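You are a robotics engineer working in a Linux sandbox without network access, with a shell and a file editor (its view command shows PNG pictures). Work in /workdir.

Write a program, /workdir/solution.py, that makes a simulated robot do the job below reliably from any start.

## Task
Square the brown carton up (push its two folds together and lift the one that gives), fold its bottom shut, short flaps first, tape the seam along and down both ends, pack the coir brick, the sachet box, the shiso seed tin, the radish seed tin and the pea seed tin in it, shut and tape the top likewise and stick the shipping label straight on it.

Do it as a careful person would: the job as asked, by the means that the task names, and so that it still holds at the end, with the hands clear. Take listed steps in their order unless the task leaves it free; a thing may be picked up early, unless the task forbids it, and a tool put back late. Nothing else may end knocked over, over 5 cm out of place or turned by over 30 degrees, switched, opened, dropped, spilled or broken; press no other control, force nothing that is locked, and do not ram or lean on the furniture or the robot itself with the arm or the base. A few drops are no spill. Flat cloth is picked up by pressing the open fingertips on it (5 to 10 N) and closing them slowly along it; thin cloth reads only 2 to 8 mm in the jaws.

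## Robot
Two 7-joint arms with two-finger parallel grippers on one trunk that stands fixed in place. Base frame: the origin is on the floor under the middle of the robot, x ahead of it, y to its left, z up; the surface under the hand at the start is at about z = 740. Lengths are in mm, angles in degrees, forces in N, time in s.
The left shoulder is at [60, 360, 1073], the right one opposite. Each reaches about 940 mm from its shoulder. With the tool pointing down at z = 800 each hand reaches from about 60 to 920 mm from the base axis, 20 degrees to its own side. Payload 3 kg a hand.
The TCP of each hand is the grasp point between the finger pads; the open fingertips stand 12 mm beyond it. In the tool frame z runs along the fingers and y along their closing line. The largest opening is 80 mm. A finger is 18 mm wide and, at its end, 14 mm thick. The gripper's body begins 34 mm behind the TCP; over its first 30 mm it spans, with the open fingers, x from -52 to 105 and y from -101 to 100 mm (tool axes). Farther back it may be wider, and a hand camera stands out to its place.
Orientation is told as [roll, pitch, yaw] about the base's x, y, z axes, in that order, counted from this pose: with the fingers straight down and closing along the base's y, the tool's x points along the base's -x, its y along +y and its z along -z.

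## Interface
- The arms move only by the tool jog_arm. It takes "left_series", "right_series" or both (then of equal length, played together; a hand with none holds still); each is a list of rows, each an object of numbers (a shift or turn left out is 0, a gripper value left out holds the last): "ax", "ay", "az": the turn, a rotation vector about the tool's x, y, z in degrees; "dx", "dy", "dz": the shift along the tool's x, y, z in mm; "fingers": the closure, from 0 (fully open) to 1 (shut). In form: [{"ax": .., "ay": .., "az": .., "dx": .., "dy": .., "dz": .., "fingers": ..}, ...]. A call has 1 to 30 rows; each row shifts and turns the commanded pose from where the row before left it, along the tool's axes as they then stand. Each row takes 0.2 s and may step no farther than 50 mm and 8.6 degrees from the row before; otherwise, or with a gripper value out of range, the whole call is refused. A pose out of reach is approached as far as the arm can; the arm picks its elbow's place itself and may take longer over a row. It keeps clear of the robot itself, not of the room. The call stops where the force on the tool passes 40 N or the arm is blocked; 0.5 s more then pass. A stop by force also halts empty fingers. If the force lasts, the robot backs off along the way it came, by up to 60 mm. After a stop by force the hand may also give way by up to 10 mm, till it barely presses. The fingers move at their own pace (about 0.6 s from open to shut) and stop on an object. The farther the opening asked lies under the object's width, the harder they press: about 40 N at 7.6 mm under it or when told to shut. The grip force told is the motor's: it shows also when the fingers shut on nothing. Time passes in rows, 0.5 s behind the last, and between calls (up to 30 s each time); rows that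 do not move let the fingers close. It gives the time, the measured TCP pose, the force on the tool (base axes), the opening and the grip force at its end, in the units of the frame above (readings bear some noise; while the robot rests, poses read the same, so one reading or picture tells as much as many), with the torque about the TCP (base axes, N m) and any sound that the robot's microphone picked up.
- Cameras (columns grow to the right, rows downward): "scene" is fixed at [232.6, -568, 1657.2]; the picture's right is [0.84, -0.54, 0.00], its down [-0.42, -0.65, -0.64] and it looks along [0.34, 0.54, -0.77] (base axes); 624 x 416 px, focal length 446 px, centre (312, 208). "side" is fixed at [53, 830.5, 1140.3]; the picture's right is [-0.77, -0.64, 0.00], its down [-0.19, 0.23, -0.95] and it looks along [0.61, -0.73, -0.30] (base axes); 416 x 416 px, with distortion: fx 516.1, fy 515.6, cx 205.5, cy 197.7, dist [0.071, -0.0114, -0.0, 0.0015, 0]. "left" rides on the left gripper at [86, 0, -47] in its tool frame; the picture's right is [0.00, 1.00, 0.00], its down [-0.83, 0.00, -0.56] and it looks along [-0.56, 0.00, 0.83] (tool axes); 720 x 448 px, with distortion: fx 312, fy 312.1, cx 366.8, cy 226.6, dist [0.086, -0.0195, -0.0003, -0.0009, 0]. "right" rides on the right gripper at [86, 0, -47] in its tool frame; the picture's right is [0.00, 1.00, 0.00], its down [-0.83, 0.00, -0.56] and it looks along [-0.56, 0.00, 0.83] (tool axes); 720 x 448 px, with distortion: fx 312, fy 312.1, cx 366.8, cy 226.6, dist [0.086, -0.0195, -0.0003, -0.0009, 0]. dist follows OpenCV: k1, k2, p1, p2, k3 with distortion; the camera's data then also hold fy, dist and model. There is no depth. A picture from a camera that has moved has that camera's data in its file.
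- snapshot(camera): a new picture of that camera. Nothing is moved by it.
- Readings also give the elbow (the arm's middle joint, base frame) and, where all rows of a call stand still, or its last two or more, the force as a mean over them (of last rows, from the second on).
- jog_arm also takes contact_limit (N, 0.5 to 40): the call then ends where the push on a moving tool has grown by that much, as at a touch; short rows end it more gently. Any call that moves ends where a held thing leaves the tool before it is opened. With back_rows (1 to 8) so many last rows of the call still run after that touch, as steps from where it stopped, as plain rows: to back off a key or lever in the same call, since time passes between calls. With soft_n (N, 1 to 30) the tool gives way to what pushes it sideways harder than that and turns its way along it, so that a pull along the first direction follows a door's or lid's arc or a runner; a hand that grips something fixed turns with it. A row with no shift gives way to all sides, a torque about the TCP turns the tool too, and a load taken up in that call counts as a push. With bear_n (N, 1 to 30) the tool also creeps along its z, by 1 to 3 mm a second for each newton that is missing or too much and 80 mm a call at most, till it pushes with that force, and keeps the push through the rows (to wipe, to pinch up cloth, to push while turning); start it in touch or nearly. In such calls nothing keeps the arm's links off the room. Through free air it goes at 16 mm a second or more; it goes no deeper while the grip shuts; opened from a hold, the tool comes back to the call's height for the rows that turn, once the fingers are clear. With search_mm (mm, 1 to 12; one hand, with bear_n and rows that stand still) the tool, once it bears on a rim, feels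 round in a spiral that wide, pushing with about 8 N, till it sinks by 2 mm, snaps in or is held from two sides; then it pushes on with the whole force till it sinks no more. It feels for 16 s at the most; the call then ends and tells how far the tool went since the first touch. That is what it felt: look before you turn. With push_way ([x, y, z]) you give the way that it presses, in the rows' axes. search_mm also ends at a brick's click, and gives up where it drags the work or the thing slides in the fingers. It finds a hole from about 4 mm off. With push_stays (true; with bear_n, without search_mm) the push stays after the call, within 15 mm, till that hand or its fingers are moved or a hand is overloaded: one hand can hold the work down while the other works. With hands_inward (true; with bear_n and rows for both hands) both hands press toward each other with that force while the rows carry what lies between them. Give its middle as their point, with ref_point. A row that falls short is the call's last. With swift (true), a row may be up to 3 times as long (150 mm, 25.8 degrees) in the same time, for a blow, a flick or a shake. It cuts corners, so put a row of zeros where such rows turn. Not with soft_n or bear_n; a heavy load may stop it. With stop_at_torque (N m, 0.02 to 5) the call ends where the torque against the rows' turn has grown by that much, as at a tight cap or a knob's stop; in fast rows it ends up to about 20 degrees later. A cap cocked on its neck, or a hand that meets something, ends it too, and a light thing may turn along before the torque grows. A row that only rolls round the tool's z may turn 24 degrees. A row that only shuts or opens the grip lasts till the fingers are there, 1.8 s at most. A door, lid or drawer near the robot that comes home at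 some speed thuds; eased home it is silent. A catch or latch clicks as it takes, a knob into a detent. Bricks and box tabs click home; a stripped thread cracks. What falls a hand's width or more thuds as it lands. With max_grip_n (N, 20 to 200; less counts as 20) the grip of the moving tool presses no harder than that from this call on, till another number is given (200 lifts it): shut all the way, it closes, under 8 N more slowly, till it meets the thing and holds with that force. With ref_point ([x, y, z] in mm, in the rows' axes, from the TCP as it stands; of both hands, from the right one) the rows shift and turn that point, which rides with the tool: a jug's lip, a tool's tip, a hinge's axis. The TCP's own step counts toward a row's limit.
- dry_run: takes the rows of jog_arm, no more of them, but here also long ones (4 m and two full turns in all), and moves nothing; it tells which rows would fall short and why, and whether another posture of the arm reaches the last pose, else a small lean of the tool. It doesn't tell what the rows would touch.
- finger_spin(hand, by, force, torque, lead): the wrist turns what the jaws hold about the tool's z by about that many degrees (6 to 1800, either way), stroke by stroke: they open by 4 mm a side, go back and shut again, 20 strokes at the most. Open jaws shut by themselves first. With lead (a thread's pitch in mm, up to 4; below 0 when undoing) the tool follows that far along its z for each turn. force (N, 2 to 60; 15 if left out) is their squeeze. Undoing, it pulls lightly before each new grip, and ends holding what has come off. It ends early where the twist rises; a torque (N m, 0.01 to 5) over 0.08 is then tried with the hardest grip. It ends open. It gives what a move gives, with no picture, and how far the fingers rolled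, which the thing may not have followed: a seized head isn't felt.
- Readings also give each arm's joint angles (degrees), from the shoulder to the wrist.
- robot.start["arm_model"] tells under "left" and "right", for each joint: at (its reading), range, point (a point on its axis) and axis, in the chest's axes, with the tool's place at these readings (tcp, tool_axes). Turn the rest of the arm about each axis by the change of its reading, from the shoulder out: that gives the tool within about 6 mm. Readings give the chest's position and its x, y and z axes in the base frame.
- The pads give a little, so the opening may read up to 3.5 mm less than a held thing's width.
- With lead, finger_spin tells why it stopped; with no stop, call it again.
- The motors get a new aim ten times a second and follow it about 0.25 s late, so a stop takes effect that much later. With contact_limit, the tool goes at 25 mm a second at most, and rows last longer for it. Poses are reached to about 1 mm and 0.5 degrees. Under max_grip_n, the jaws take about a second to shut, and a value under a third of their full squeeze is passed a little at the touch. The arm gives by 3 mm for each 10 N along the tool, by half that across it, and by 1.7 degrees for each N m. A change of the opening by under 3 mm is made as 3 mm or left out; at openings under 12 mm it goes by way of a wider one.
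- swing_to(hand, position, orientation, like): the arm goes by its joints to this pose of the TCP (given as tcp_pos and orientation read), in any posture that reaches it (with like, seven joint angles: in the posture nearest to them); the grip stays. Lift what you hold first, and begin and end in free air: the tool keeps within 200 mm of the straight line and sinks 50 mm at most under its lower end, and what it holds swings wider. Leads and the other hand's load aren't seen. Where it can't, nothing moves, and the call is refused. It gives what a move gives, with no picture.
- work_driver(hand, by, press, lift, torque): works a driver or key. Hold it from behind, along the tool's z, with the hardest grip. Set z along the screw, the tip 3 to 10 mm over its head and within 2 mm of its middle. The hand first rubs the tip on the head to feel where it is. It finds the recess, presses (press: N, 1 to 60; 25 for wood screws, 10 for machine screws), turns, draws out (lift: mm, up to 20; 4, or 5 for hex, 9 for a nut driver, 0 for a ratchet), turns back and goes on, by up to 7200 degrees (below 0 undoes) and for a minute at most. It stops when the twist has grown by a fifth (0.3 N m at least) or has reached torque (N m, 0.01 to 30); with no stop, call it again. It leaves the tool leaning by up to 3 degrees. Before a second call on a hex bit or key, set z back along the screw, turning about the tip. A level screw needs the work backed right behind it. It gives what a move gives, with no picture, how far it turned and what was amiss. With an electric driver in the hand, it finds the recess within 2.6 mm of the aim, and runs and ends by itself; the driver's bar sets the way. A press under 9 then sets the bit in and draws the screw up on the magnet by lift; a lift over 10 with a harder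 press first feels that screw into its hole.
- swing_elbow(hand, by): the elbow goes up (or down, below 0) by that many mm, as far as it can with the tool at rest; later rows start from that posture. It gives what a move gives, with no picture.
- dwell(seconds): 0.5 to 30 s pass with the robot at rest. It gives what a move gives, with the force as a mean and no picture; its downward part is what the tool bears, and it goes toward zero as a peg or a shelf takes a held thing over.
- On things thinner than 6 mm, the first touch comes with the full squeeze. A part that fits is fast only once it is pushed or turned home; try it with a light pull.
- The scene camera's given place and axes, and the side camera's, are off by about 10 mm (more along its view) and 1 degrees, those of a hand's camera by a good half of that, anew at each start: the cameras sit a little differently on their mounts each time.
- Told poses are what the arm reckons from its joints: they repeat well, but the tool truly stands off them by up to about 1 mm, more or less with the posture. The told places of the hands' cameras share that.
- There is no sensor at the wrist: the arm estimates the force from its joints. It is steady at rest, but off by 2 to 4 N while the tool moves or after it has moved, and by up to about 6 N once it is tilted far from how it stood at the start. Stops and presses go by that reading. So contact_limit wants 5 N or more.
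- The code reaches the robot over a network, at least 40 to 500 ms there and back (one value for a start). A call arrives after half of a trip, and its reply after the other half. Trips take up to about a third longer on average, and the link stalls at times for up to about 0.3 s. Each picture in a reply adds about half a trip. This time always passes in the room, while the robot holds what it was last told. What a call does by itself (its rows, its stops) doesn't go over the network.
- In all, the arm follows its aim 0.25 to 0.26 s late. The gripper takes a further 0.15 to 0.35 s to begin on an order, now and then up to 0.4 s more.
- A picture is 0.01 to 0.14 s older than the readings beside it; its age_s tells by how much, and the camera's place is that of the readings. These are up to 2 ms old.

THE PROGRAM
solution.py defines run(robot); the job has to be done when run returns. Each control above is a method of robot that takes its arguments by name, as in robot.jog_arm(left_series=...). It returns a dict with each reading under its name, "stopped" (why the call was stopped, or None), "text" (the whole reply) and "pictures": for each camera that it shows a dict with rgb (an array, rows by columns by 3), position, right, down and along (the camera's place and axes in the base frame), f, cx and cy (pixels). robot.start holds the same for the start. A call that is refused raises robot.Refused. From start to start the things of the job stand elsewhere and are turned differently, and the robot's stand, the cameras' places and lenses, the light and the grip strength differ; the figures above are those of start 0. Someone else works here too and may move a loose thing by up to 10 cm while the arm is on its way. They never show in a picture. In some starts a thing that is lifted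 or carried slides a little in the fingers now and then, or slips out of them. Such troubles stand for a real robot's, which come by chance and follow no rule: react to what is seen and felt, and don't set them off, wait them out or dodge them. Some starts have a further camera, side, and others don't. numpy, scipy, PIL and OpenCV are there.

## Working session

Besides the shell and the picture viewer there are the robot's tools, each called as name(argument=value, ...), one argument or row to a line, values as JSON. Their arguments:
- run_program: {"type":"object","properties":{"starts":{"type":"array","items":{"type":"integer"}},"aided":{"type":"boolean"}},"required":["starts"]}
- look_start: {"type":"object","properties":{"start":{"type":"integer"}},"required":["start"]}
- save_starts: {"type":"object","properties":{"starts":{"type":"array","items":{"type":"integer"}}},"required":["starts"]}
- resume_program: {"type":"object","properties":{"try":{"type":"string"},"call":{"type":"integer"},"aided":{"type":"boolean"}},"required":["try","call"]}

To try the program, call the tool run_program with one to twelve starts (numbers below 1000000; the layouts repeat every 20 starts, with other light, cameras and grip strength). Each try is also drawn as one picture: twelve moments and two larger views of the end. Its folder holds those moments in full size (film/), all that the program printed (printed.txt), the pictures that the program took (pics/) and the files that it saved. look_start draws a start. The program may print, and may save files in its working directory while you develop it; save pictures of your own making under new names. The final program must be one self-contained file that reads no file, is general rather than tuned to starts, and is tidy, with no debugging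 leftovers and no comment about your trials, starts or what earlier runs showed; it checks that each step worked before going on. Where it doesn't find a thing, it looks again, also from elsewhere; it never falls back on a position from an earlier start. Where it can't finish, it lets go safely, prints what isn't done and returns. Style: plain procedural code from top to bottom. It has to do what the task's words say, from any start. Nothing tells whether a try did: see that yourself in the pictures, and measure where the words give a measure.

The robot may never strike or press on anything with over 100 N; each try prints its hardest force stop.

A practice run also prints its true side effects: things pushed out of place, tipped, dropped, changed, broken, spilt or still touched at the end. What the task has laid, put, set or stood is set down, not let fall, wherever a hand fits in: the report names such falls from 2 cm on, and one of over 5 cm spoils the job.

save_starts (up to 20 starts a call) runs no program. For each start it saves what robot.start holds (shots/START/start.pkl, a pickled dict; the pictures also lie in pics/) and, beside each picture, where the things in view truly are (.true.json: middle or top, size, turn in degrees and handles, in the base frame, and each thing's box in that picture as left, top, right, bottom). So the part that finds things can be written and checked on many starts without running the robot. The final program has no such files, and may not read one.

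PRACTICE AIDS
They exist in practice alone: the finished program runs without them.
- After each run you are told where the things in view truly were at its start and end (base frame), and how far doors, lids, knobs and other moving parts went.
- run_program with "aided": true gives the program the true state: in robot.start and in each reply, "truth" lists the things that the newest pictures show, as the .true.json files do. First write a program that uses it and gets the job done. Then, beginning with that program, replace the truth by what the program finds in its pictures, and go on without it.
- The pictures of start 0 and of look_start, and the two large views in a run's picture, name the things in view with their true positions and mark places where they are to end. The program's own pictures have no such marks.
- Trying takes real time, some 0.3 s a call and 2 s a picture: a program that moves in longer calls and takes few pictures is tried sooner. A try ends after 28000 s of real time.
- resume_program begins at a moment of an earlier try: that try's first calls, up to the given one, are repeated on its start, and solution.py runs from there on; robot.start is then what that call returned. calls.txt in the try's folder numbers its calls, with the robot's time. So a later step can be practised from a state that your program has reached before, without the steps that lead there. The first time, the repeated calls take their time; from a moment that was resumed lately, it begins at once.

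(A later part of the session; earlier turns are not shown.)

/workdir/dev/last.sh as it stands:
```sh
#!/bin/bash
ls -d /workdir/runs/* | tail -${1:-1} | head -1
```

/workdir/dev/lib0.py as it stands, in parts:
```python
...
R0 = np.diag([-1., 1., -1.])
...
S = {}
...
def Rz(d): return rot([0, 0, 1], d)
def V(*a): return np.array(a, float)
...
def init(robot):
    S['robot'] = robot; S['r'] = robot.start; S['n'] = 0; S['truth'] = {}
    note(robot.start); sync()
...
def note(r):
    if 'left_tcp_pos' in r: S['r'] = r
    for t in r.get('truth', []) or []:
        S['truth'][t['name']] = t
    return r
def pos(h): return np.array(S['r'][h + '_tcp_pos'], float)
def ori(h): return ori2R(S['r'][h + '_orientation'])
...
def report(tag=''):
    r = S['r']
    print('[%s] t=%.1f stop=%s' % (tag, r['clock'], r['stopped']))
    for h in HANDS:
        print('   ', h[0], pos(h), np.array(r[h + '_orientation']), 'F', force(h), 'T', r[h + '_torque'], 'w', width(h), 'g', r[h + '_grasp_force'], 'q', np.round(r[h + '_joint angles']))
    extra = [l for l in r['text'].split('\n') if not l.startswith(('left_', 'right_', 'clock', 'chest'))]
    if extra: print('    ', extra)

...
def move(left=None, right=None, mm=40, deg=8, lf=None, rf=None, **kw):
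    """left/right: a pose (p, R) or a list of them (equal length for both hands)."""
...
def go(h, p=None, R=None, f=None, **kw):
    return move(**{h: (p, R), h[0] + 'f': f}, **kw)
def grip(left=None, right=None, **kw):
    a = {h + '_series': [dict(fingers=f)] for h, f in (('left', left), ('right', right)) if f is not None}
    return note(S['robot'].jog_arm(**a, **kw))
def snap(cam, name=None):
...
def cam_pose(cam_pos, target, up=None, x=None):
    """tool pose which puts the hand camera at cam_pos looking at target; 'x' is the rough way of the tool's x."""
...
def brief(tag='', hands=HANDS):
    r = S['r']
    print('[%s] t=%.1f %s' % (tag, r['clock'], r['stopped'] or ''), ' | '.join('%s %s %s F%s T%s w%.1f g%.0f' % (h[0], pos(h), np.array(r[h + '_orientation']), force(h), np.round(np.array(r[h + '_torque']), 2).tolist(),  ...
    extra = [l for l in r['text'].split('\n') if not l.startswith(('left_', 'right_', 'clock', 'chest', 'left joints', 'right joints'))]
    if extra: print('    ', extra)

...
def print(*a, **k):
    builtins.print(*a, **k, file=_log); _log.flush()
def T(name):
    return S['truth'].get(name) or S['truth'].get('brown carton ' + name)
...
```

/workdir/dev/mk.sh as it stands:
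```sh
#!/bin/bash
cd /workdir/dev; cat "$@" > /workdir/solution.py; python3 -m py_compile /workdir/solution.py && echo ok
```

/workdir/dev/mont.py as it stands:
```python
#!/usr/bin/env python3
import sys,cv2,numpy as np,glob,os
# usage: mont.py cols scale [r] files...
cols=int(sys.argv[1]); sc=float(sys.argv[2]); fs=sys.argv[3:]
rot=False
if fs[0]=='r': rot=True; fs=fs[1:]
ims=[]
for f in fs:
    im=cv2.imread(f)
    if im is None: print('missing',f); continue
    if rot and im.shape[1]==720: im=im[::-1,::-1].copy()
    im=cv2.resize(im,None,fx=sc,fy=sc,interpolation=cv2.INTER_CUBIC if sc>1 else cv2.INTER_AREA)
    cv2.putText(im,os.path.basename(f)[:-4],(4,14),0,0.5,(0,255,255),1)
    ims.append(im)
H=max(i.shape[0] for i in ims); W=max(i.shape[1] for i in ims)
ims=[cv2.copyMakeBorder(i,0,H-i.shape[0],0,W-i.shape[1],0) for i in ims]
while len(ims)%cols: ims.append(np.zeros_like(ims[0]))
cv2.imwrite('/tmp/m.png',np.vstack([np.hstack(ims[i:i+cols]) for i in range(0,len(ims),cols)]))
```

run_program(
  starts=[16],
  aided=true,
)

```text
start 16: the program ran to its end; ended at 19 s after 15 calls; force stops 0; side effects: none; picture: runs/009_start16/film.png
truly, at the start (base frame, mm): brown carton middle [560.0, 105.0, 742.0], turned -90.0 degrees; coir brick middle [514.0, 429.0, 763.0], turned 44.0 degrees; brown carton inside top [515.0, 105.0, 818.0], turned -90.0 degrees; sachet box middle [606.0, 323.0, 761.0], turned 37.0 degrees; shiso seed tin middle [691.0, 368.0, 766.0], turned 33.0 degrees; radish seed tin middle [631.0, 438.0, 766.0], turned 43.0 degrees; pea seed tin middle [571.0, 507.0, 766.0], turned 53.0 degrees; shipping label middle [622.0, -400.0, 815.0], turned -90.0 degrees; brown carton back bottom flap middle [471.0,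 -45.0, 751.0], turned to 0.0 degrees (shut 90.0, open 0.0); brown carton right bottom flap middle [475.0, -80.0, 744.0], turned to -0.0 degrees (shut 90.0, open 0.0); brown carton back wall middle [560.0, -45.0, 751.0], turned to 178.0 degrees (shut 90.0, open 0.0); brown carton right wall middle [560.0, -80.0, 744.0], turned to 2.0 degrees (shut 90.0, open 0.0); picking board middle [595.0, 406.0, 743.0], turned 41.0 degrees; brown carton back top flap middle [649.0, -45.0, 751.0], turned to 0.0 degrees (shut 90.0, open 0.0); brown carton right top flap middle [645.0, -80.0, 744.0], turned to -0.0 degrees (shut 90.0, open 0.0); brown carton front bottom flap middle [471.0, 105.0, 742.0], turned to 0.0 degrees (shut 90.0, open 0.0)
truly, at the end (base frame, mm): brown carton middle [560.0, 105.0, 742.0], turned -90.0 degrees; coir brick middle [514.0, 429.0, 763.0], turned 44.0 degrees; brown carton inside top [515.0, 105.0, 818.0], turned -90.0 degrees; sachet box middle [606.0, 323.0, 761.0], turned 37.0 degrees; shiso seed tin middle [691.0, 368.0, 766.0], turned 33.0 degrees; radish seed tin middle [631.0, 438.0, 766.0], turned 43.0 degrees; pea seed tin middle [571.0, 507.0, 766.0], turned 53.0 degrees; shipping label middle [622.0, -400.0, 815.0], turned -90.0 degrees; red tape gun middle [605.0, -250.0, 769.0], turned 10.0 degrees; label feeder middle [655.0, -400.0, 777.0], turned -90.0 degrees; picking board middle [595.0, 406.0, 743.0], turned 41.0 degrees; brown carton left top flap middle [645.0, 140.0, 748.0], turned to 0.0 degrees (shut 90.0, open 0.0); brown carton left wall middle [560.0, 140.0, 748.0], turned to 2.0 degrees (shut 90.0, open 0.0); carton leaflet middle [885.0, -190.0, 873.0], turned -90.0 degrees; brown carton right top flap middle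 [645.0, -80.0, 744.0], turned to -0.0 degrees (shut 90.0, open 0.0); brown carton left bottom flap middle [475.0, 140.0, 748.0], turned to 0.0 degrees (shut 90.0, open 0.0)
truly, parts that move: brown carton back bottom flap turns from 90 (shut) to 0 (open) degrees: 0 at the start, 0 to 0 on the way, 0 at the end; brown carton right bottom flap turns from 90 (shut) to 0 (open) degrees: -0 at the start, -0 to -0 on the way, -0 at the end; brown carton back wall turns from 90 (shut) to 0 (open) degrees: 178 at the start, 178 to 178 on the way, 178 at the end; brown carton right wall turns from 90 (shut) to 0 (open) degrees: 2 at the start, 2 to 2 on the way, 2 at the end; brown carton back top flap turns from 90 (shut) to 0 (open) degrees: 0 at the start, 0 to 0 on the way, 0 at the end; brown carton right top flap turns from 90 (shut) to 0 (open) degrees: -0 at the start, -0 to -0 on the way, -0 at the end; brown carton front bottom flap turns from 90 (shut) to 0 (open) degrees: 0 at the start, 0 to 0 on the way, 0 at the end; brown carton left bottom flap turns from 90 (shut) to 0 (open) degrees: 0 at the start, 0 to 0 on the way, 0 at the end
```

```bash
cd /workdir/dev; R=$(./last.sh); grep -v joints $R/log.txt | cut -c1-200 ;  ./mont.py 5 0.55 r $R/cl?.png $R/cr?.png
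```

```text
[] t=1.9 stop=None
    l [493.8 329.2 996.1] [ 0.  12.5  0. ] F [1.1 0.5 0.5] T [0.08, 0.1, 0.13] w 79.9 g 0.1 q [ -5.  -7.   9. 136.   2.  63.   2.]
    r [ 513.5 -290.8 1004.6] [ 0.2 12.7  0.1] F [ 0.5  0.1 -0.8] T [0.12, 0.11, -0.05] w 79.9 g 0.0 q [ 17.  -4.  -9. 131.   2.  65.   7.]
[] t=5.9 stop=None
    l [548.9 368.8 974. ] [ -6.   13.1 -71.6] F [-0.3 -0.4  1.1] T [0.12, 0.03, 0.15] w 79.9 g 0.1 q [ -5.   3.   7. 129. -12.  59. -62.]
    r [ 568.9 -251.   983.9] [ -6.3  13.4 -71.7] F [ 0.6 -0.6  0.3] T [0.1, 0.1, 0.03] w 79.9 g 0.2 q [ 17.   6.  -8. 123.  15.  60.  71.]
[] t=9.6 stop=None
    l [437.1 347.9 960.8] [  2.4  -5.  -15.1] F [0.2 0.6 0.7] T [0.19, -0.01, 0.11] w 79.9 g 0.0 q [ -6. -22.   9. 161.   4.  35. -15.]
    r [ 456.6 -271.7  969.7] [  2.6  -4.7 -15.3] F [-0.7  1.1  0.3] T [0.12, -0.01, 0.13] w 79.9 g 0.1 q [ 19. -18.  -6. 156.  -3.  36.  30.]
[] t=13.7 stop=None
    l [548.2 289.9 974.5] [ 5.9 13.4 71.4] F [-0.6 -0.7 -0.2] T [0.34, -0.03, 0.27] w 79.9 g 0.0 q [-12.   3.  17. 129.  13.  58.  68.]
    r [ 568.8 -330.   984. ] [ 6.1 13.3 71.5] F [ 1.1 -1.1 -1. ] T [0.18, 0.21, 0.06] w 79.9 g 0.1 q [ 21.   6. -14. 124.  -9.  62. -60.]
[] t=17.7 stop=None
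    l [606.  329.5 969.2] [-0.2 39.8 -0.2] F [-0.8 -1.5  0.5] T [0.53, -0.39, -0.05] w 79.9 g 0.0 q [-14.  33.  21.  87.  -7. 101.   9.]
    r [ 625.5 -290.3  979. ] [-0.3 39.9 -0.1] F [-0.1 -1.2 -0.1] T [0.22, -0.03, -0.13] w 79.9 g 0.1 q [ 21.  38. -21.  79.  13. 106.  -2.]
```

View /tmp/m.png

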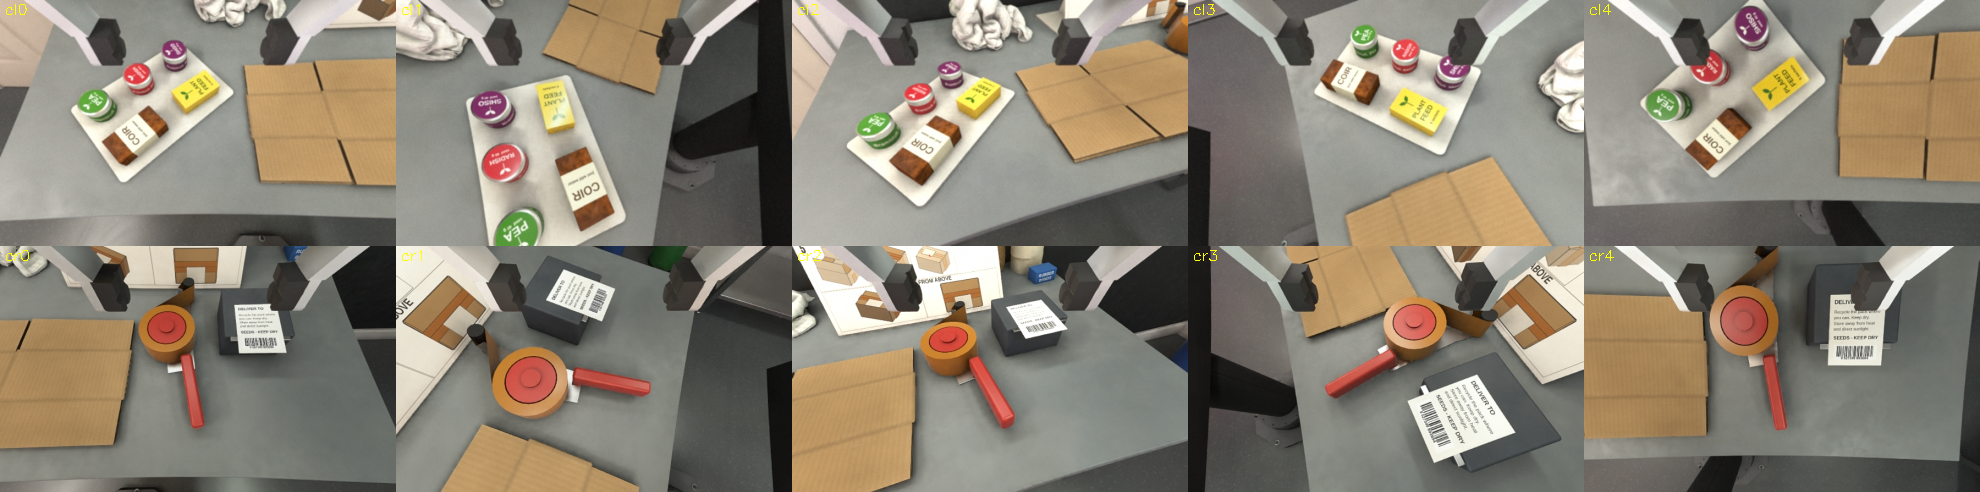

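```bash
cd /workdir/dev; cat > vis.py <<'EOF'
import numpy as np, cv2
from scipy.spatial.transform import Rotation as Rot
from scipy.optimize import least_squares

def camera_of(pic, fix=None):
    axes = np.column_stack([pic['right'], pic['down'], pic['along']])
    u, _, vt = np.linalg.svd(axes); axes = u @ vt
    place = np.array(pic['position'], float)
    if fix is None: fix = pic.get('fix', np.zeros(6))
    return place + axes @ fix[:3], axes @ Rot.from_rotvec(np.radians(fix[3:])).as_matrix()

def project(pic, P):
    place, axes = camera_of(pic)
    d = (np.asarray(P, float) - place) @ axes
    z = np.where(d[..., 2] > 1, d[..., 2], np.nan)
    x, y = d[..., 0] / z, d[..., 1] / z
    if pic.get('dist') is not None:
        k1, k2, p1, p2, k3 = pic['dist']
        r = x * x + y * y
        r = np.where(r < 3, r, np.nan)
        s = 1 + r * (k1 + r * (k2 + r * k3))
        x, y = x * s + 2 * p1 * x * y + p2 * (r + 2 * x * x), y * s + p1 * (r + 2 * y * y) + 2 * p2 * x * y
    return np.nan_to_num(np.stack([x * pic['f'] + pic['cx'], y * pic.get('fy', pic['f']) + pic['cy']], -1), nan=-999)

def rays(pic, uv):
    K = np.array([[pic['f'], 0, pic['cx']], [0, pic.get('fy', pic['f']), pic['cy']], [0, 0, 1]])
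    n = cv2.undistortPointsIter(np.asarray(uv, float).reshape(-1, 1, 2), K, pic.get('dist'), None, None, (3, 20, 1e-6)).reshape(-1, 2)
    place, axes = camera_of(pic)
    d = np.column_stack([n, np.ones(len(n))]) @ axes.T
    return place, d / np.linalg.norm(d, axis=1)[:, None]

def on_plane(pic, uv, z):
    o, d = rays(pic, uv)
    return o + d * ((z - o[2]) / d[:, 2])[:, None]

def finger_mask(pic):
    h, w = pic['rgb'].shape[:2]
    m = np.full((h, w), 255, np.uint8)
    cv2.fillPoly(m, [np.array([[60, 448], [150, 335], [265, 320], [265, 448]]), np.array([[470, 448], [470, 320], [590, 335], [680, 448]])], 0)
    return m

def plan_view(pic, z, centre, half, res):
    a = np.arange(-half, half, res)
    X, Y = np.meshgrid(centre[0] - a, centre[1] - a, indexing='ij')
    uv = project(pic, np.stack([X, Y, np.full_like(X, z)], -1)).astype(np.float32)
    return cv2.remap(pic['rgb'], uv[..., 0], uv[..., 1], cv2.INTER_CUBIC), cv2.remap(finger_mask(pic), uv[..., 0], uv[..., 1], cv2.INTER_NEAREST)

def calibrate(pics, centre, z=775, verbose=False):
    sift = cv2.SIFT_create(contrastThreshold=0.02, enable_precise_upscale=True)
    feats = []
    half, res = 330, 0.8
    for pic in pics:
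        pic['fix'] = np.zeros(6)
        im, mask = plan_view(pic, z, centre, half, res)
        kp, des = sift.detectAndCompute(cv2.cvtColor(im, cv2.COLOR_RGB2GRAY), cv2.erode(mask, np.ones((15, 15))))
        keep = [i for i, k in enumerate(kp) if k.size < 14]
        pt = np.array([kp[i].pt for i in keep])
        P = np.column_stack([centre[0] + half - pt[:, 1] * res, centre[1] + half - pt[:, 0] * res, np.full(len(pt), z)])
        place, axes = camera_of(pic)
        d = (P - place) @ axes
        feats.append((P, d / np.linalg.norm(d, axis=1)[:, None], des[keep]))
    pairs = []
    for i in range(len(pics)):
        for j in range(i):
            near = (np.linalg.norm(feats[i][0][:, None] - feats[j][0][None], axis=2) < 60).astype(np.uint8)
            m = [a[0] for a in cv2.BFMatcher().knnMatch(feats[i][2], feats[j][2], k=2, mask=near) if len(a) == 2 and a[0].distance < min(0.7 * a[1].distance, 230)]
            if m: pairs.append((i, j, feats[i][1][[a.queryIdx for a in m]], feats[j][1][[a.trainIdx for a in m]]))
    def errors(fix):
        cams = [camera_of(p, fix) for p in pics]
        out = []
        for i, j, a, b in pairs:
            a, b = a @ cams[i][1].T, b @ cams[j][1].T
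            n = np.cross(a, b)
            out.append(n @ (cams[i][0] - cams[j][0]) / np.maximum(np.linalg.norm(n, axis=1), 0.05))
        return np.concatenate(out)
    fix = np.zeros(6)
    prior = np.array([5, 5, 7, .6, .6, .6])
    for scale in (4, 1.5, 0.6):
        fix = least_squares(lambda f: np.concatenate([errors(f), f / prior * scale * .8]), fix, loss='cauchy', f_scale=scale).x
    e = errors(fix)
    if verbose: print('n', len(e), 'inl', (abs(e) < 1).sum(), 'med', np.median(abs(e)).round(2), 'before', np.median(abs(errors(np.zeros(6)))).round(2), 'fix', fix.round(2), [len(p[2]) for p in pairs])
    for p in pics: p['fix'] = fix
    return fix
EOF
cat > v2.py <<'EOF'
import sys,pickle,time
from vis import *
R=sys.argv[1]
L=[pickle.load(open(f'{R}/cl{k}.pkl','rb')) for k in range(5)]
Rr=[pickle.load(open(f'{R}/cr{k}.pkl','rb')) for k in range(5)]
t=time.time()
calibrate(L,(540,330),verbose=True); calibrate(Rr,(560,-290),verbose=True); print(time.time()-t)
for sub in ([0,1,3],[0,1,2,3],[1,2,3,4]):
    calibrate([dict(L[i]) for i in sub],(540,330),verbose=True)
for sub in ([0,1,3],[0,1,2,3],[1,2,3,4]):
    calibrate([dict(Rr[i]) for i in sub],(560,-290),verbose=True)
ims=[]
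for p in Rr:
    im,_=plan_view(p,815.5,(622,-400),75,0.4); im=im[:,:,::-1].copy()
    cv2.rectangle(im,(int(37/.4),int(25/.4)),(int(113/.4),int(125/.4)),(0,0,255),1); ims.append(im)
ims2=[]
for p in L:
    im,_=plan_view(p,786,(631,438),75,0.4); im=im[:,:,::-1].copy()
    cv2.circle(im,(187,187),int(27/.4),(255,0,0),1); ims2.append(im)
cv2.imwrite('/tmp/m.png',np.vstack([np.hstack(ims),np.hstack(ims2)]))
pickle.dump((L,Rr),open('/tmp/cal16.pkl','wb'))
EOF
python3 v2.py $(./last.sh)
```

```text
n 1177 inl 914 med 0.27 before 1.6 fix [ 0.31  0.49 -3.77 -0.22 -0.33  0.23] [97, 177, 66, 144, 93, 87, 132, 162, 86, 133]
n 576 inl 352 med 0.51 before 5.26 fix [ 7.2000e-01 -3.6000e-01  3.0137e+02 -2.0000e-02  2.1360e+01  4.8340e+01] [81, 57, 66, 55, 108, 46, 47, 43, 19, 54]
1.655724287033081
n 334 inl 261 med 0.26 before 2.04 fix [ 2.11  1.43 -3.01 -0.21 -0.67  0.95] [97, 144, 93]
n 664 inl 522 med 0.28 before 1.81 fix [ 0.42  0.61 -1.75 -0.21 -0.36  0.21] [97, 177, 66, 144, 93, 87]
n 627 inl 533 med 0.16 before 2.01 fix [-7.0000e-02 -9.5000e-01  3.0255e+02 -1.0980e+01 -1.2770e+01 -8.1910e+01] [66, 93, 87, 162, 86, 133]
n 244 inl 162 med 0.37 before 7.39 fix [ 4.9000e-01 -2.6710e+01  3.6284e+02  2.5560e+01  1.8260e+01  3.0000e-02] [81, 55, 108]
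n 413 inl 252 med 0.58 before 7.2 fix [  0.66   0.69 298.73  -2.08  20.55  46.98] [81, 57, 66, 55, 108, 46]
n 336 inl 300 med 0.15 before 7.29 fix [  0.55  -0.52 300.94   4.26  10.84  41.75] [66, 108, 46, 43, 19, 54]
```

View /tmp/m.png

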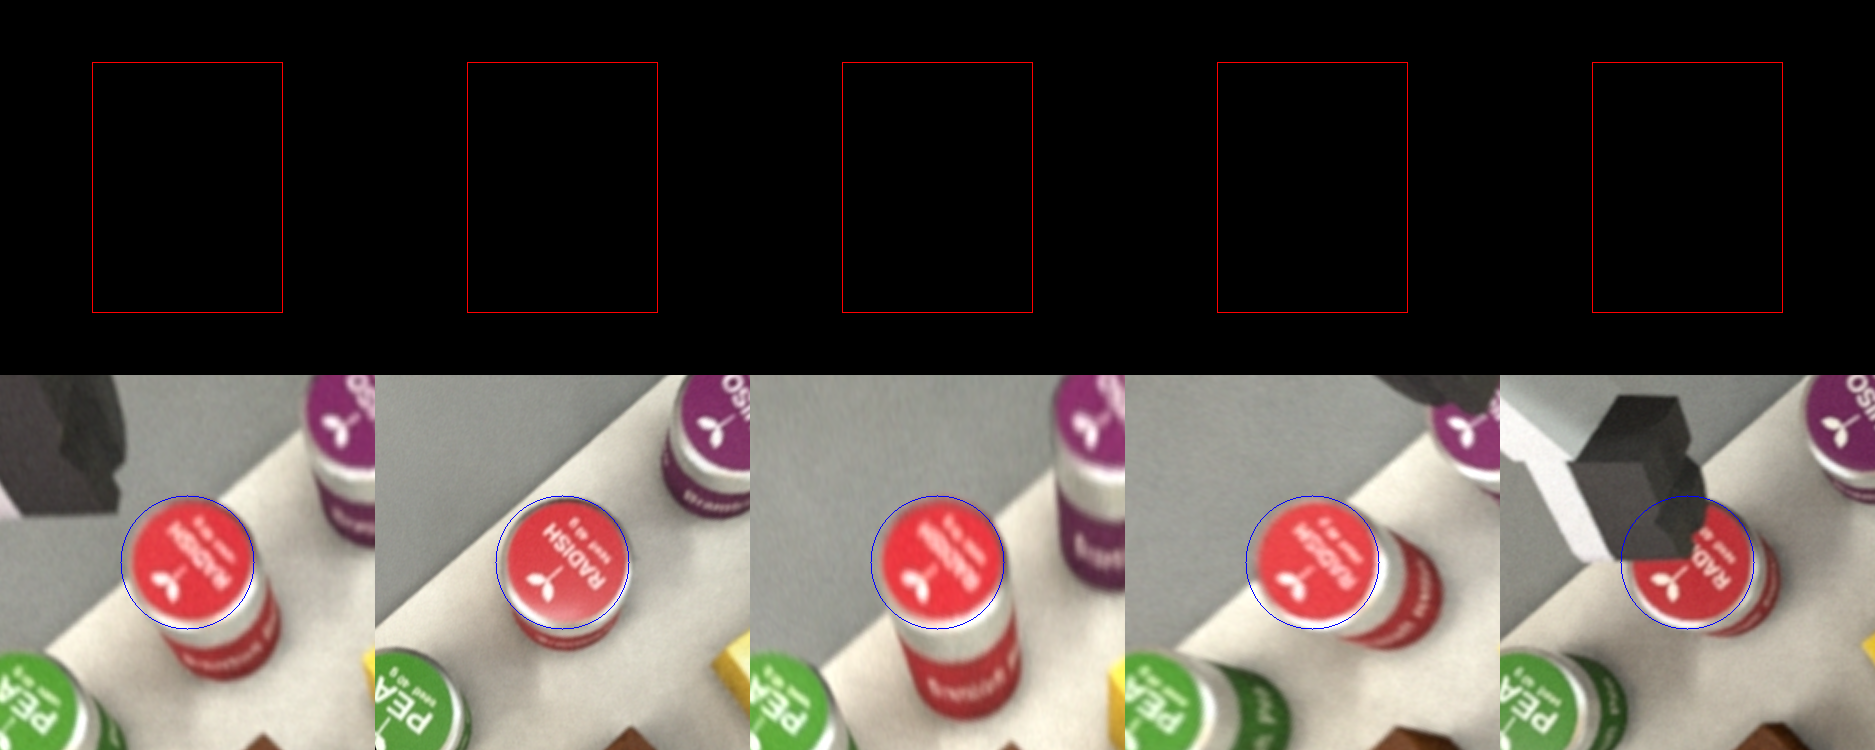

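```bash
cd /workdir/dev; python3 - <<'EOF'
s=open('vis.py').read()
a=s.index("    def errors(fix):"); b=s.index("    e = errors(fix)")
s=s[:a]+'''    def errors(fix):
        cams = [camera_of(p, fix) for p in pics]
        out = []
        for i, j, a, b in pairs:
            a, b = a @ cams[i][1].T, b @ cams[j][1].T
            base = cams[i][0] - cams[j][0]
            spread = np.hypot(np.linalg.norm(np.cross(base, a), axis=1), np.linalg.norm(np.cross(base, b), axis=1))
            out.append(np.cross(a, b) @ base / spread * pics[i]['f'])
        return np.concatenate(out)
    fix = np.zeros(6)
    prior = np.array([5, 5, 7, .6, .6, .6])
    for scale in (10, 6, 3, 2, 1, 1, 0.6, 0.6):
        weight = 1 / (1 + (errors(fix) / scale) ** 2)
        fix = least_squares(lambda f: np.concatenate([errors(f) * weight, f / prior * 2]), fix).x
'''+s[b:]
open('vis.py','w').write(s)
EOF
python3 v2.py $(./last.sh)
```

```text
n 1177 inl 956 med 0.18 before 1.11 fix [-0.01  0.69 -3.02 -0.18 -0.27  0.11] [97, 177, 66, 144, 93, 87, 132, 162, 86, 133]
n 576 inl 335 med 0.44 before 4.22 fix [ 2.83  1.09  0.44 -0.64  0.19  0.  ] [81, 57, 66, 55, 108, 46, 47, 43, 19, 54]
1.981445074081421
n 334 inl 272 med 0.19 before 1.34 fix [-0.3   1.03 -1.35 -0.16 -0.22 -0.03] [97, 144, 93]
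n 664 inl 551 med 0.18 before 1.18 fix [-0.28  0.67 -1.87 -0.17 -0.23  0.02] [97, 177, 66, 144, 93, 87]
n 627 inl 499 med 0.2 before 1.41 fix [-0.15  0.55 -1.17 -0.2  -0.24  0.05] [66, 93, 87, 162, 86, 133]
n 244 inl 141 med 0.41 before 5.22 fix [ 2.91  0.21  0.57 -0.46  0.21  0.02] [81, 55, 108]
n 413 inl 223 med 0.57 before 4.64 fix [ 2.84  0.93  0.28 -0.6   0.19  0.02] [81, 57, 66, 55, 108, 46]
n 336 inl 190 med 0.35 before 4.96 fix [ 2.65  1.44  0.14 -0.57  0.24  0.01] [66, 108, 46, 43, 19, 54]
```

View /tmp/m.png

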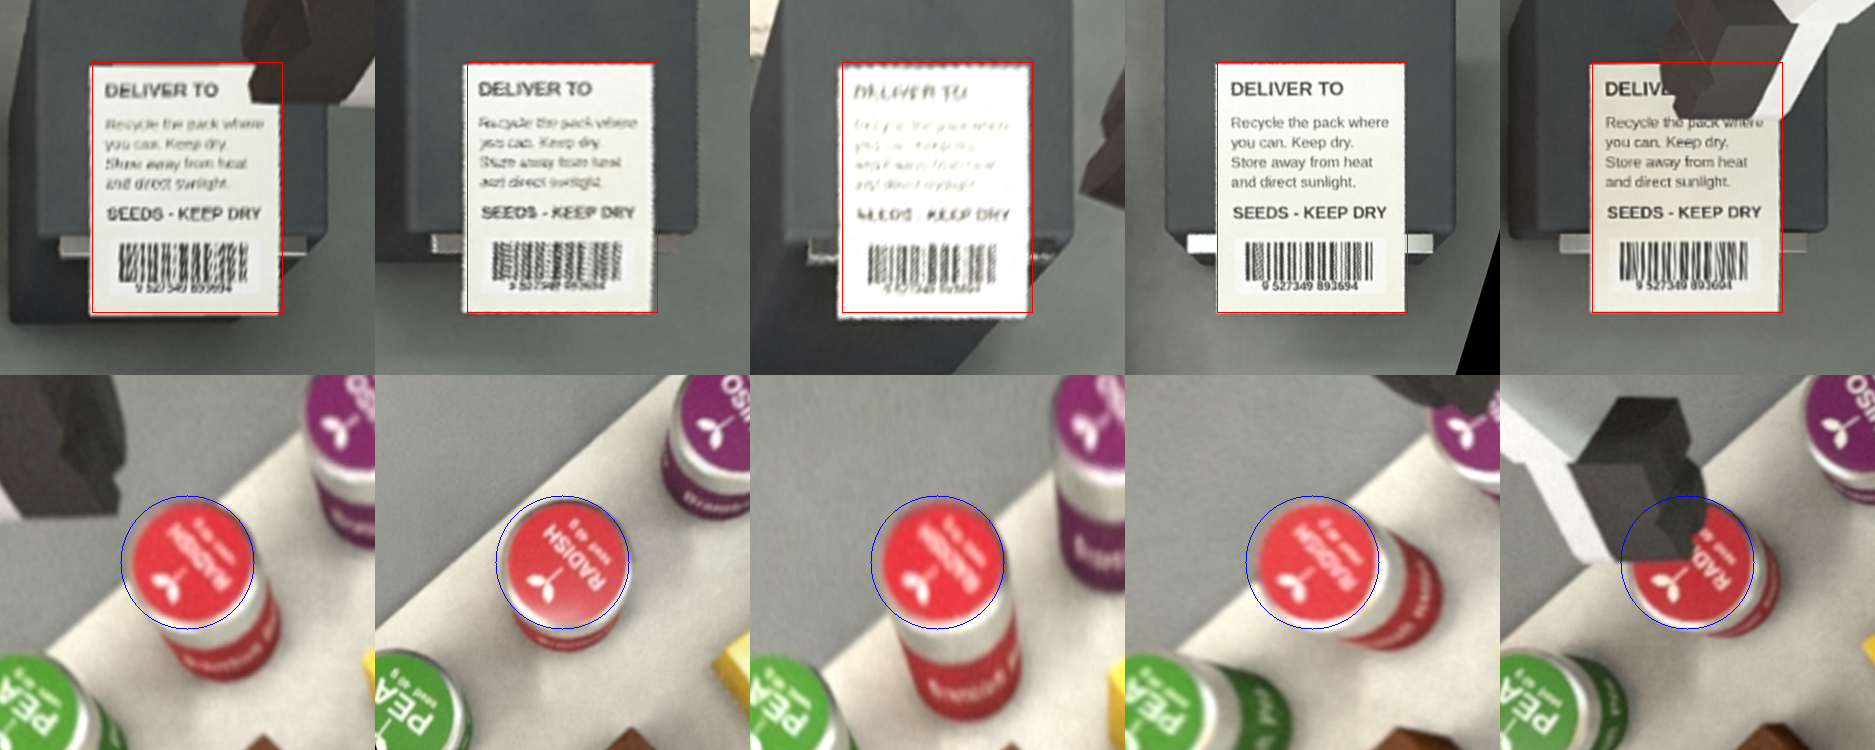

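```bash
cd /workdir/dev; cat > v3.py <<'EOF'
import sys,pickle,time
from vis import *
L,Rr=pickle.load(open('/tmp/cal16.pkl','rb'))
fix=Rr[0]['fix']
extra=[pickle.load(open(f'../runs/002_start16/{n}.pkl','rb')) for n in ('gun1','gun2','leaf1')]
for p in extra: p['fix']=fix
def view(p,z,x0,x1,y0,y1,res,c=(605,-250),yaw=10):
    X,Y=np.meshgrid(np.arange(x1,x0,-res),np.arange(y1,y0,-res),indexing='ij')
    a=np.radians(yaw)
    P=np.stack([c[0]+X*np.cos(a)-Y*np.sin(a),c[1]+X*np.sin(a)+Y*np.cos(a),X*0+z],-1)
    uv=project(p,P).astype(np.float32)
    im=cv2.remap(p['rgb'],uv[...,0],uv[...,1],cv2.INTER_CUBIC)[:,:,::-1].copy()
    im=(255*(im/255)**0.7).astype(np.uint8)
    for x in range(x0,x1,20): 
        r=int((x1-x)/res); im[r-1:r,::6]=(0,255,0); cv2.putText(im,str(x),(0,r),0,.35,(0,255,255))
    for y in range(y0,y1,20): 
        r=int((y1-y)/res); im[::6,r-1:r]=(0,255,0); cv2.putText(im,str(y),(r-8,10),0,.35,(0,255,255))
    return im
ims=[view(p,z,-160,180,-80,80,.36) for p,z in ((extra[0],794),(Rr[4],784),(extra[1],794),(Rr[1],794))]
cv2.imwrite('/tmp/m.png',np.hstack(ims))
EOF
python3 v3.py
```

```text
(no output)
```

View /tmp/m.png

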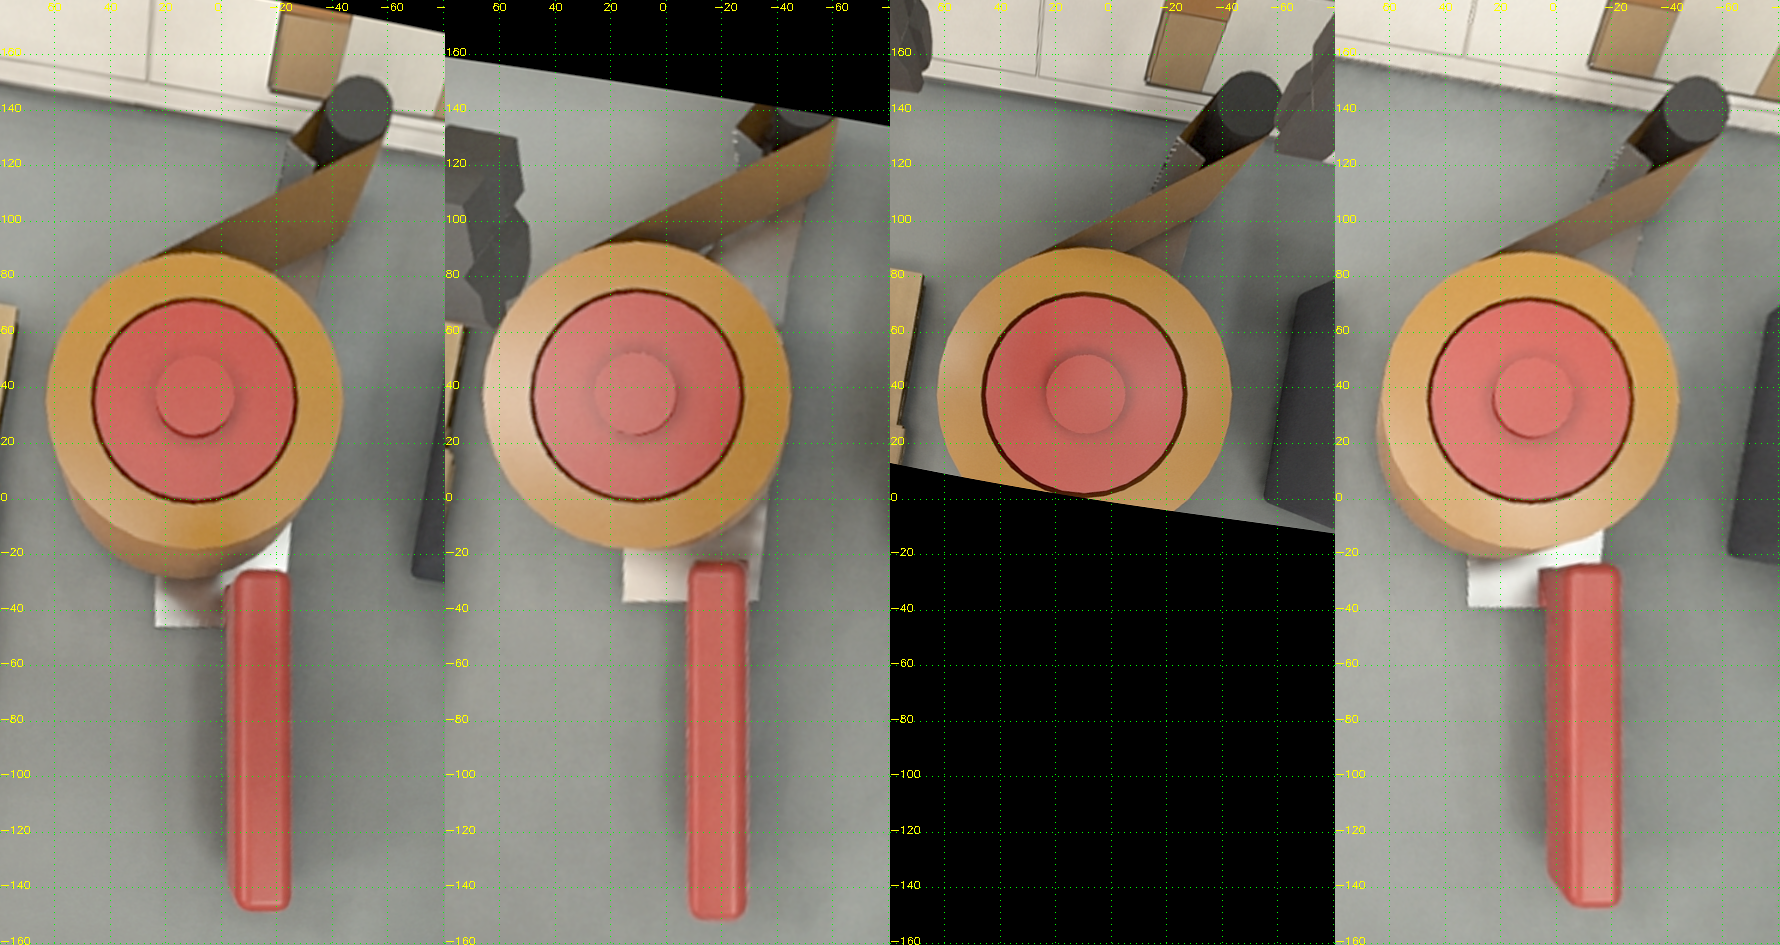

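```bash
cd /workdir/dev; cat >> lib0.py <<'EOF'
def gun_rel():
    g = T('red tape gun')
    print('  gun', g['centre'], g['yaw'], g['tilt'], 'in tool', ori('right').T @ (np.array(g['centre']) - pos('right')), {k: v for k, v in g.items() if k not in ('name', 'centre', 'size', 'yaw', 'tilt', 'box', 'foot_top_z')})
def names():
    print([t['name'] for t in S['r'].get('truth', []) if 'carton' not in t['name']])
def wait(n=1):
    return note(S['robot'].jog_arm(left_series=[{}] * n, right_series=[{}] * n))
EOF
cat > e7.py <<'EOF'
def run(robot):
    init(robot)
    G = Rz(10); g = V(605, -250, 769)
    h = g + G @ V(-60, -18, 0)
    go('right', h + V(0, 0, 120), G @ R0, f=0.3)
    go('right', h, mm=20); brief('at', ['right'])
    grip(right=1); wait(2); brief('grip', ['right']); snap('right', 'g0'); gun_rel()
    go('right', h + V(0, 0, 30), mm=10); wait(3); brief('lift', ['right']); gun_rel()
    go('right', h + V(-60, 0, 250), mm=25); wait(3); brief('lift', ['right']); gun_rel(); snap('right', 'g1')
    # gun upright: forward = -Z, up = -Y
    Gv = np.column_stack([V(0, 0, -1), V(1, 0, 0), V(0, -1, 0)])
    roller = V(600, -60, 830)
    p = roller - Gv @ V(141 + 60, -50 + 18, 0)
    move(right=(p, Gv @ R0), left=cam_pose(V(560, 230, 900), V(600, -60, 870), x=[0, 0, 1]), mm=30, deg=6); wait(3); report('upright'); gun_rel()
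    snap('left', 'g2'); snap('right', 'g3'); snap('scene', 'g4'); gun_rel()
    robot.dwell(seconds=5); wait(); gun_rel()
EOF
./mk.sh lib0.py e7.py
```

```text
ok
```

run_program(
  starts=[16],
  aided=true,
)

```text
start 16: the program ran to its end; ended at 32 s after 17 calls; force stops 1, the hardest at 40 N; side effects: kit gun is still touched; kit radish is still touched; picture: runs/010_start16/film.png
truly, at the start (base frame, mm): brown carton middle [560.0, 105.0, 742.0], turned -90.0 degrees; coir brick middle [514.0, 429.0, 763.0], turned 44.0 degrees; brown carton inside top [515.0, 105.0, 818.0], turned -90.0 degrees; sachet box middle [606.0, 323.0, 761.0], turned 37.0 degrees; shiso seed tin middle [691.0, 368.0, 766.0], turned 33.0 degrees; radish seed tin middle [631.0, 438.0, 766.0], turned 43.0 degrees; pea seed tin middle [571.0, 507.0, 766.0], turned 53.0 degrees; shipping label middle [622.0, -400.0, 815.0], turned -90.0 degrees; brown carton back bottom flap middle [471.0, -45.0, 751.0], turned to 0.0 degrees (shut 90.0, open 0.0); brown carton right bottom flap middle [475.0, -80.0, 744.0], turned to -0.0 degrees (shut 90.0, open 0.0); brown carton back wall middle [560.0, -45.0, 751.0], turned to 178.0 degrees (shut 90.0, open 0.0); brown carton right wall middle [560.0, -80.0, 744.0], turned to 2.0 degrees (shut 90.0, open 0.0); picking board middle [595.0, 406.0, 743.0], turned 41.0 degrees; brown carton back top flap middle [649.0, -45.0, 751.0], turned to 0.0 degrees (shut 90.0, open 0.0); brown carton right top flap middle [645.0, -80.0, 744.0], turned to -0.0 degrees (shut 90.0, open 0.0); brown carton front bottom flap middle [471.0, 105.0, 742.0], turned to 0.0 degrees (shut 90.0, open 0.0)
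truly, at the end (base frame, mm): brown carton middle [560.0, 105.0, 742.0], turned -90.0 degrees; coir brick middle [514.0, 429.0, 763.0], turned 44.0 degrees; brown carton inside top [515.0, 105.0, 818.0], turned -90.0 degrees; sachet box middle [606.0, 323.0, 761.0], turned 37.0 degrees; shiso seed tin middle [691.0, 368.0, 766.0], turned 33.0 degrees; radish seed tin middle [633.0, 437.0, 766.0], turned 43.0 degrees; pea seed tin middle [571.0, 507.0, 766.0], turned 53.0 degrees; shipping label middle [622.0, -400.0, 815.0], turned -90.0 degrees; red tape gun middle [635.0, -74.0, 972.0], turned 22.0 degrees; brown carton left wall middle [560.0, 140.0, 748.0], turned to 2.0 degrees (shut 90.0, open 0.0); brown carton left top flap middle [645.0, 140.0, 748.0], turned to 0.0 degrees (shut 90.0, open 0.0); brown carton left bottom flap middle [475.0, 140.0, 748.0], turned to 0.0 degrees (shut 90.0, open 0.0); brown carton front top flap middle [649.0, 105.0, 742.0], turned to 0.0 degrees (shut 90.0, open 0.0); brown carton front bottom flap middle [471.0, 105.0, 742.0], turned to 0.0 degrees (shut 90.0, open 0.0); picking board middle [595.0, 406.0, 743.0], turned 41.0 degrees; brown carton back wall middle [560.0, -45.0, 751.0], turned to 178.0 degrees (shut 90.0, open 0.0)
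truly, parts that move: brown carton back bottom flap turns from 90 (shut) to 0 (open) degrees: 0 at the start, 0 to 0 on the way, 0 at the end; brown carton right bottom flap turns from 90 (shut) to 0 (open) degrees: -0 at the start, -0 to -0 on the way, -0 at the end; brown carton back wall turns from 90 (shut) to 0 (open) degrees: 178 at the start, 178 to 178 on the way, 178 at the end; brown carton right wall turns from 90 (shut) to 0 (open) degrees: 2 at the start, 2 to 2 on the way, 2 at the end; brown carton back top flap turns from 90 (shut) to 0 (open) degrees: 0 at the start, 0 to 0 on the way, 0 at the end; brown carton right top flap turns from 90 (shut) to 0 (open) degrees: -0 at the start, -0 to -0 on the way, -0 at the end; brown carton front bottom flap turns from 90 (shut) to 0 (open) degrees: 0 at the start, 0 to 0 on the way, 0 at the end; brown carton left wall turns from 90 (shut) to 0 (open) degrees: 2 at the start, 2 to 2 on the way, 2 at the end
```

```bash
cd /workdir/dev; R=$(./last.sh); cat $R/log.txt | cut -c1-200 ;  ./mont.py 2 1.2 $R/g[1234].png
```

```text
[at] t=4.2 stopped in row 6 (right hand): the force on the tool passed its limit at 40 N (the readings are from after the stop); the commanded pose is now the measured one r [ 549.3 -279.   780.1] [-0
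     ['stops so far: 1, the hardest at 40 N', 'stopped in row 6 (right hand): the force on the tool passed its limit at 40 N (the readings are from after the stop); the commanded pose is now the measu
[grip] t=7.4  r [ 549.4 -278.7  780.6] [-0.1 -0.1 10. ] F[-0.1 -2.   1.7] T[0.36, 0.08, 0.22] w21.9 g20
     ['stops so far: 1, the hardest at 40 N']
  gun [606.0, -251.0, 769.0] 10.0 0 in tool [-60.5  17.5  11.7] {'handles': [[517.0, -285.0, 769.0]]}
[lift] t=10.9  r [ 548.7 -278.3  798.5] [ 0.  -0.2  9.9] F[ 1.1  0.2 -4.4] T[0.03, 0.49, 0.09] w21.9 g20
     ['stops so far: 1, the hardest at 40 N']
  gun [604.0, -251.0, 783.0] 10.0 4 in tool [-59.1  17.4  15.7] {'handles': [[515.0, -284.0, 788.0]]}
[lift] t=15.3  r [ 490.2 -279.5 1019.1] [ 0.  -0.2  9.9] F[ 1.2 -0.6 -4.5] T[0.13, 0.59, 0.11] w21.6 g20
     ['stops so far: 1, the hardest at 40 N']
  gun [544.0, -253.0, 994.0] 10.0 11 in tool [-57.5  16.9  25.3] {'handles': [[456.0, -285.0, 1012.0]]}
[upright] t=22.6 stop=None
    l [562.1 195.1 874.3] [-129.4   70.4  -44. ] F [-0.5  0.3  0.1] T [0.09, 0.03, 0.48] w 79.9 g 0.0 q [-17.  46.  11. 114.  77. 100.   7.]
    r [ 610.8  -95.3 1029.1] [ 43.9  74.2 -33.8] F [-1.5 -0.2 -2.3] T [-0.3, 0.09, -0.32] w 21.9 g 19.9 q [ 10.  22.  -3. 112.  80.  86.  35.]
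     ["left joints allow a turn about the tool's z of: [220.0, -110.0]", "right joints allow a turn about the tool's z of: [80.0, -240.0]", 'the left wrist leant on something, up to 5 N', 'hardest pre
  gun [635.0, -74.0, 972.0] 22.0 92 in tool [-57.2  17.2  27.1] {'handles': [[602.0, -85.0, 1061.0]]}
  gun [635.0, -74.0, 972.0] 22.0 92 in tool [-57.2  17.2  27.1] {'handles': [[602.0, -85.0, 1061.0]]}
  gun [635.0, -74.0, 972.0] 22.0 92 in tool [-57.2  17.3  27.1] {'handles': [[602.0, -85.0, 1061.0]]}
```

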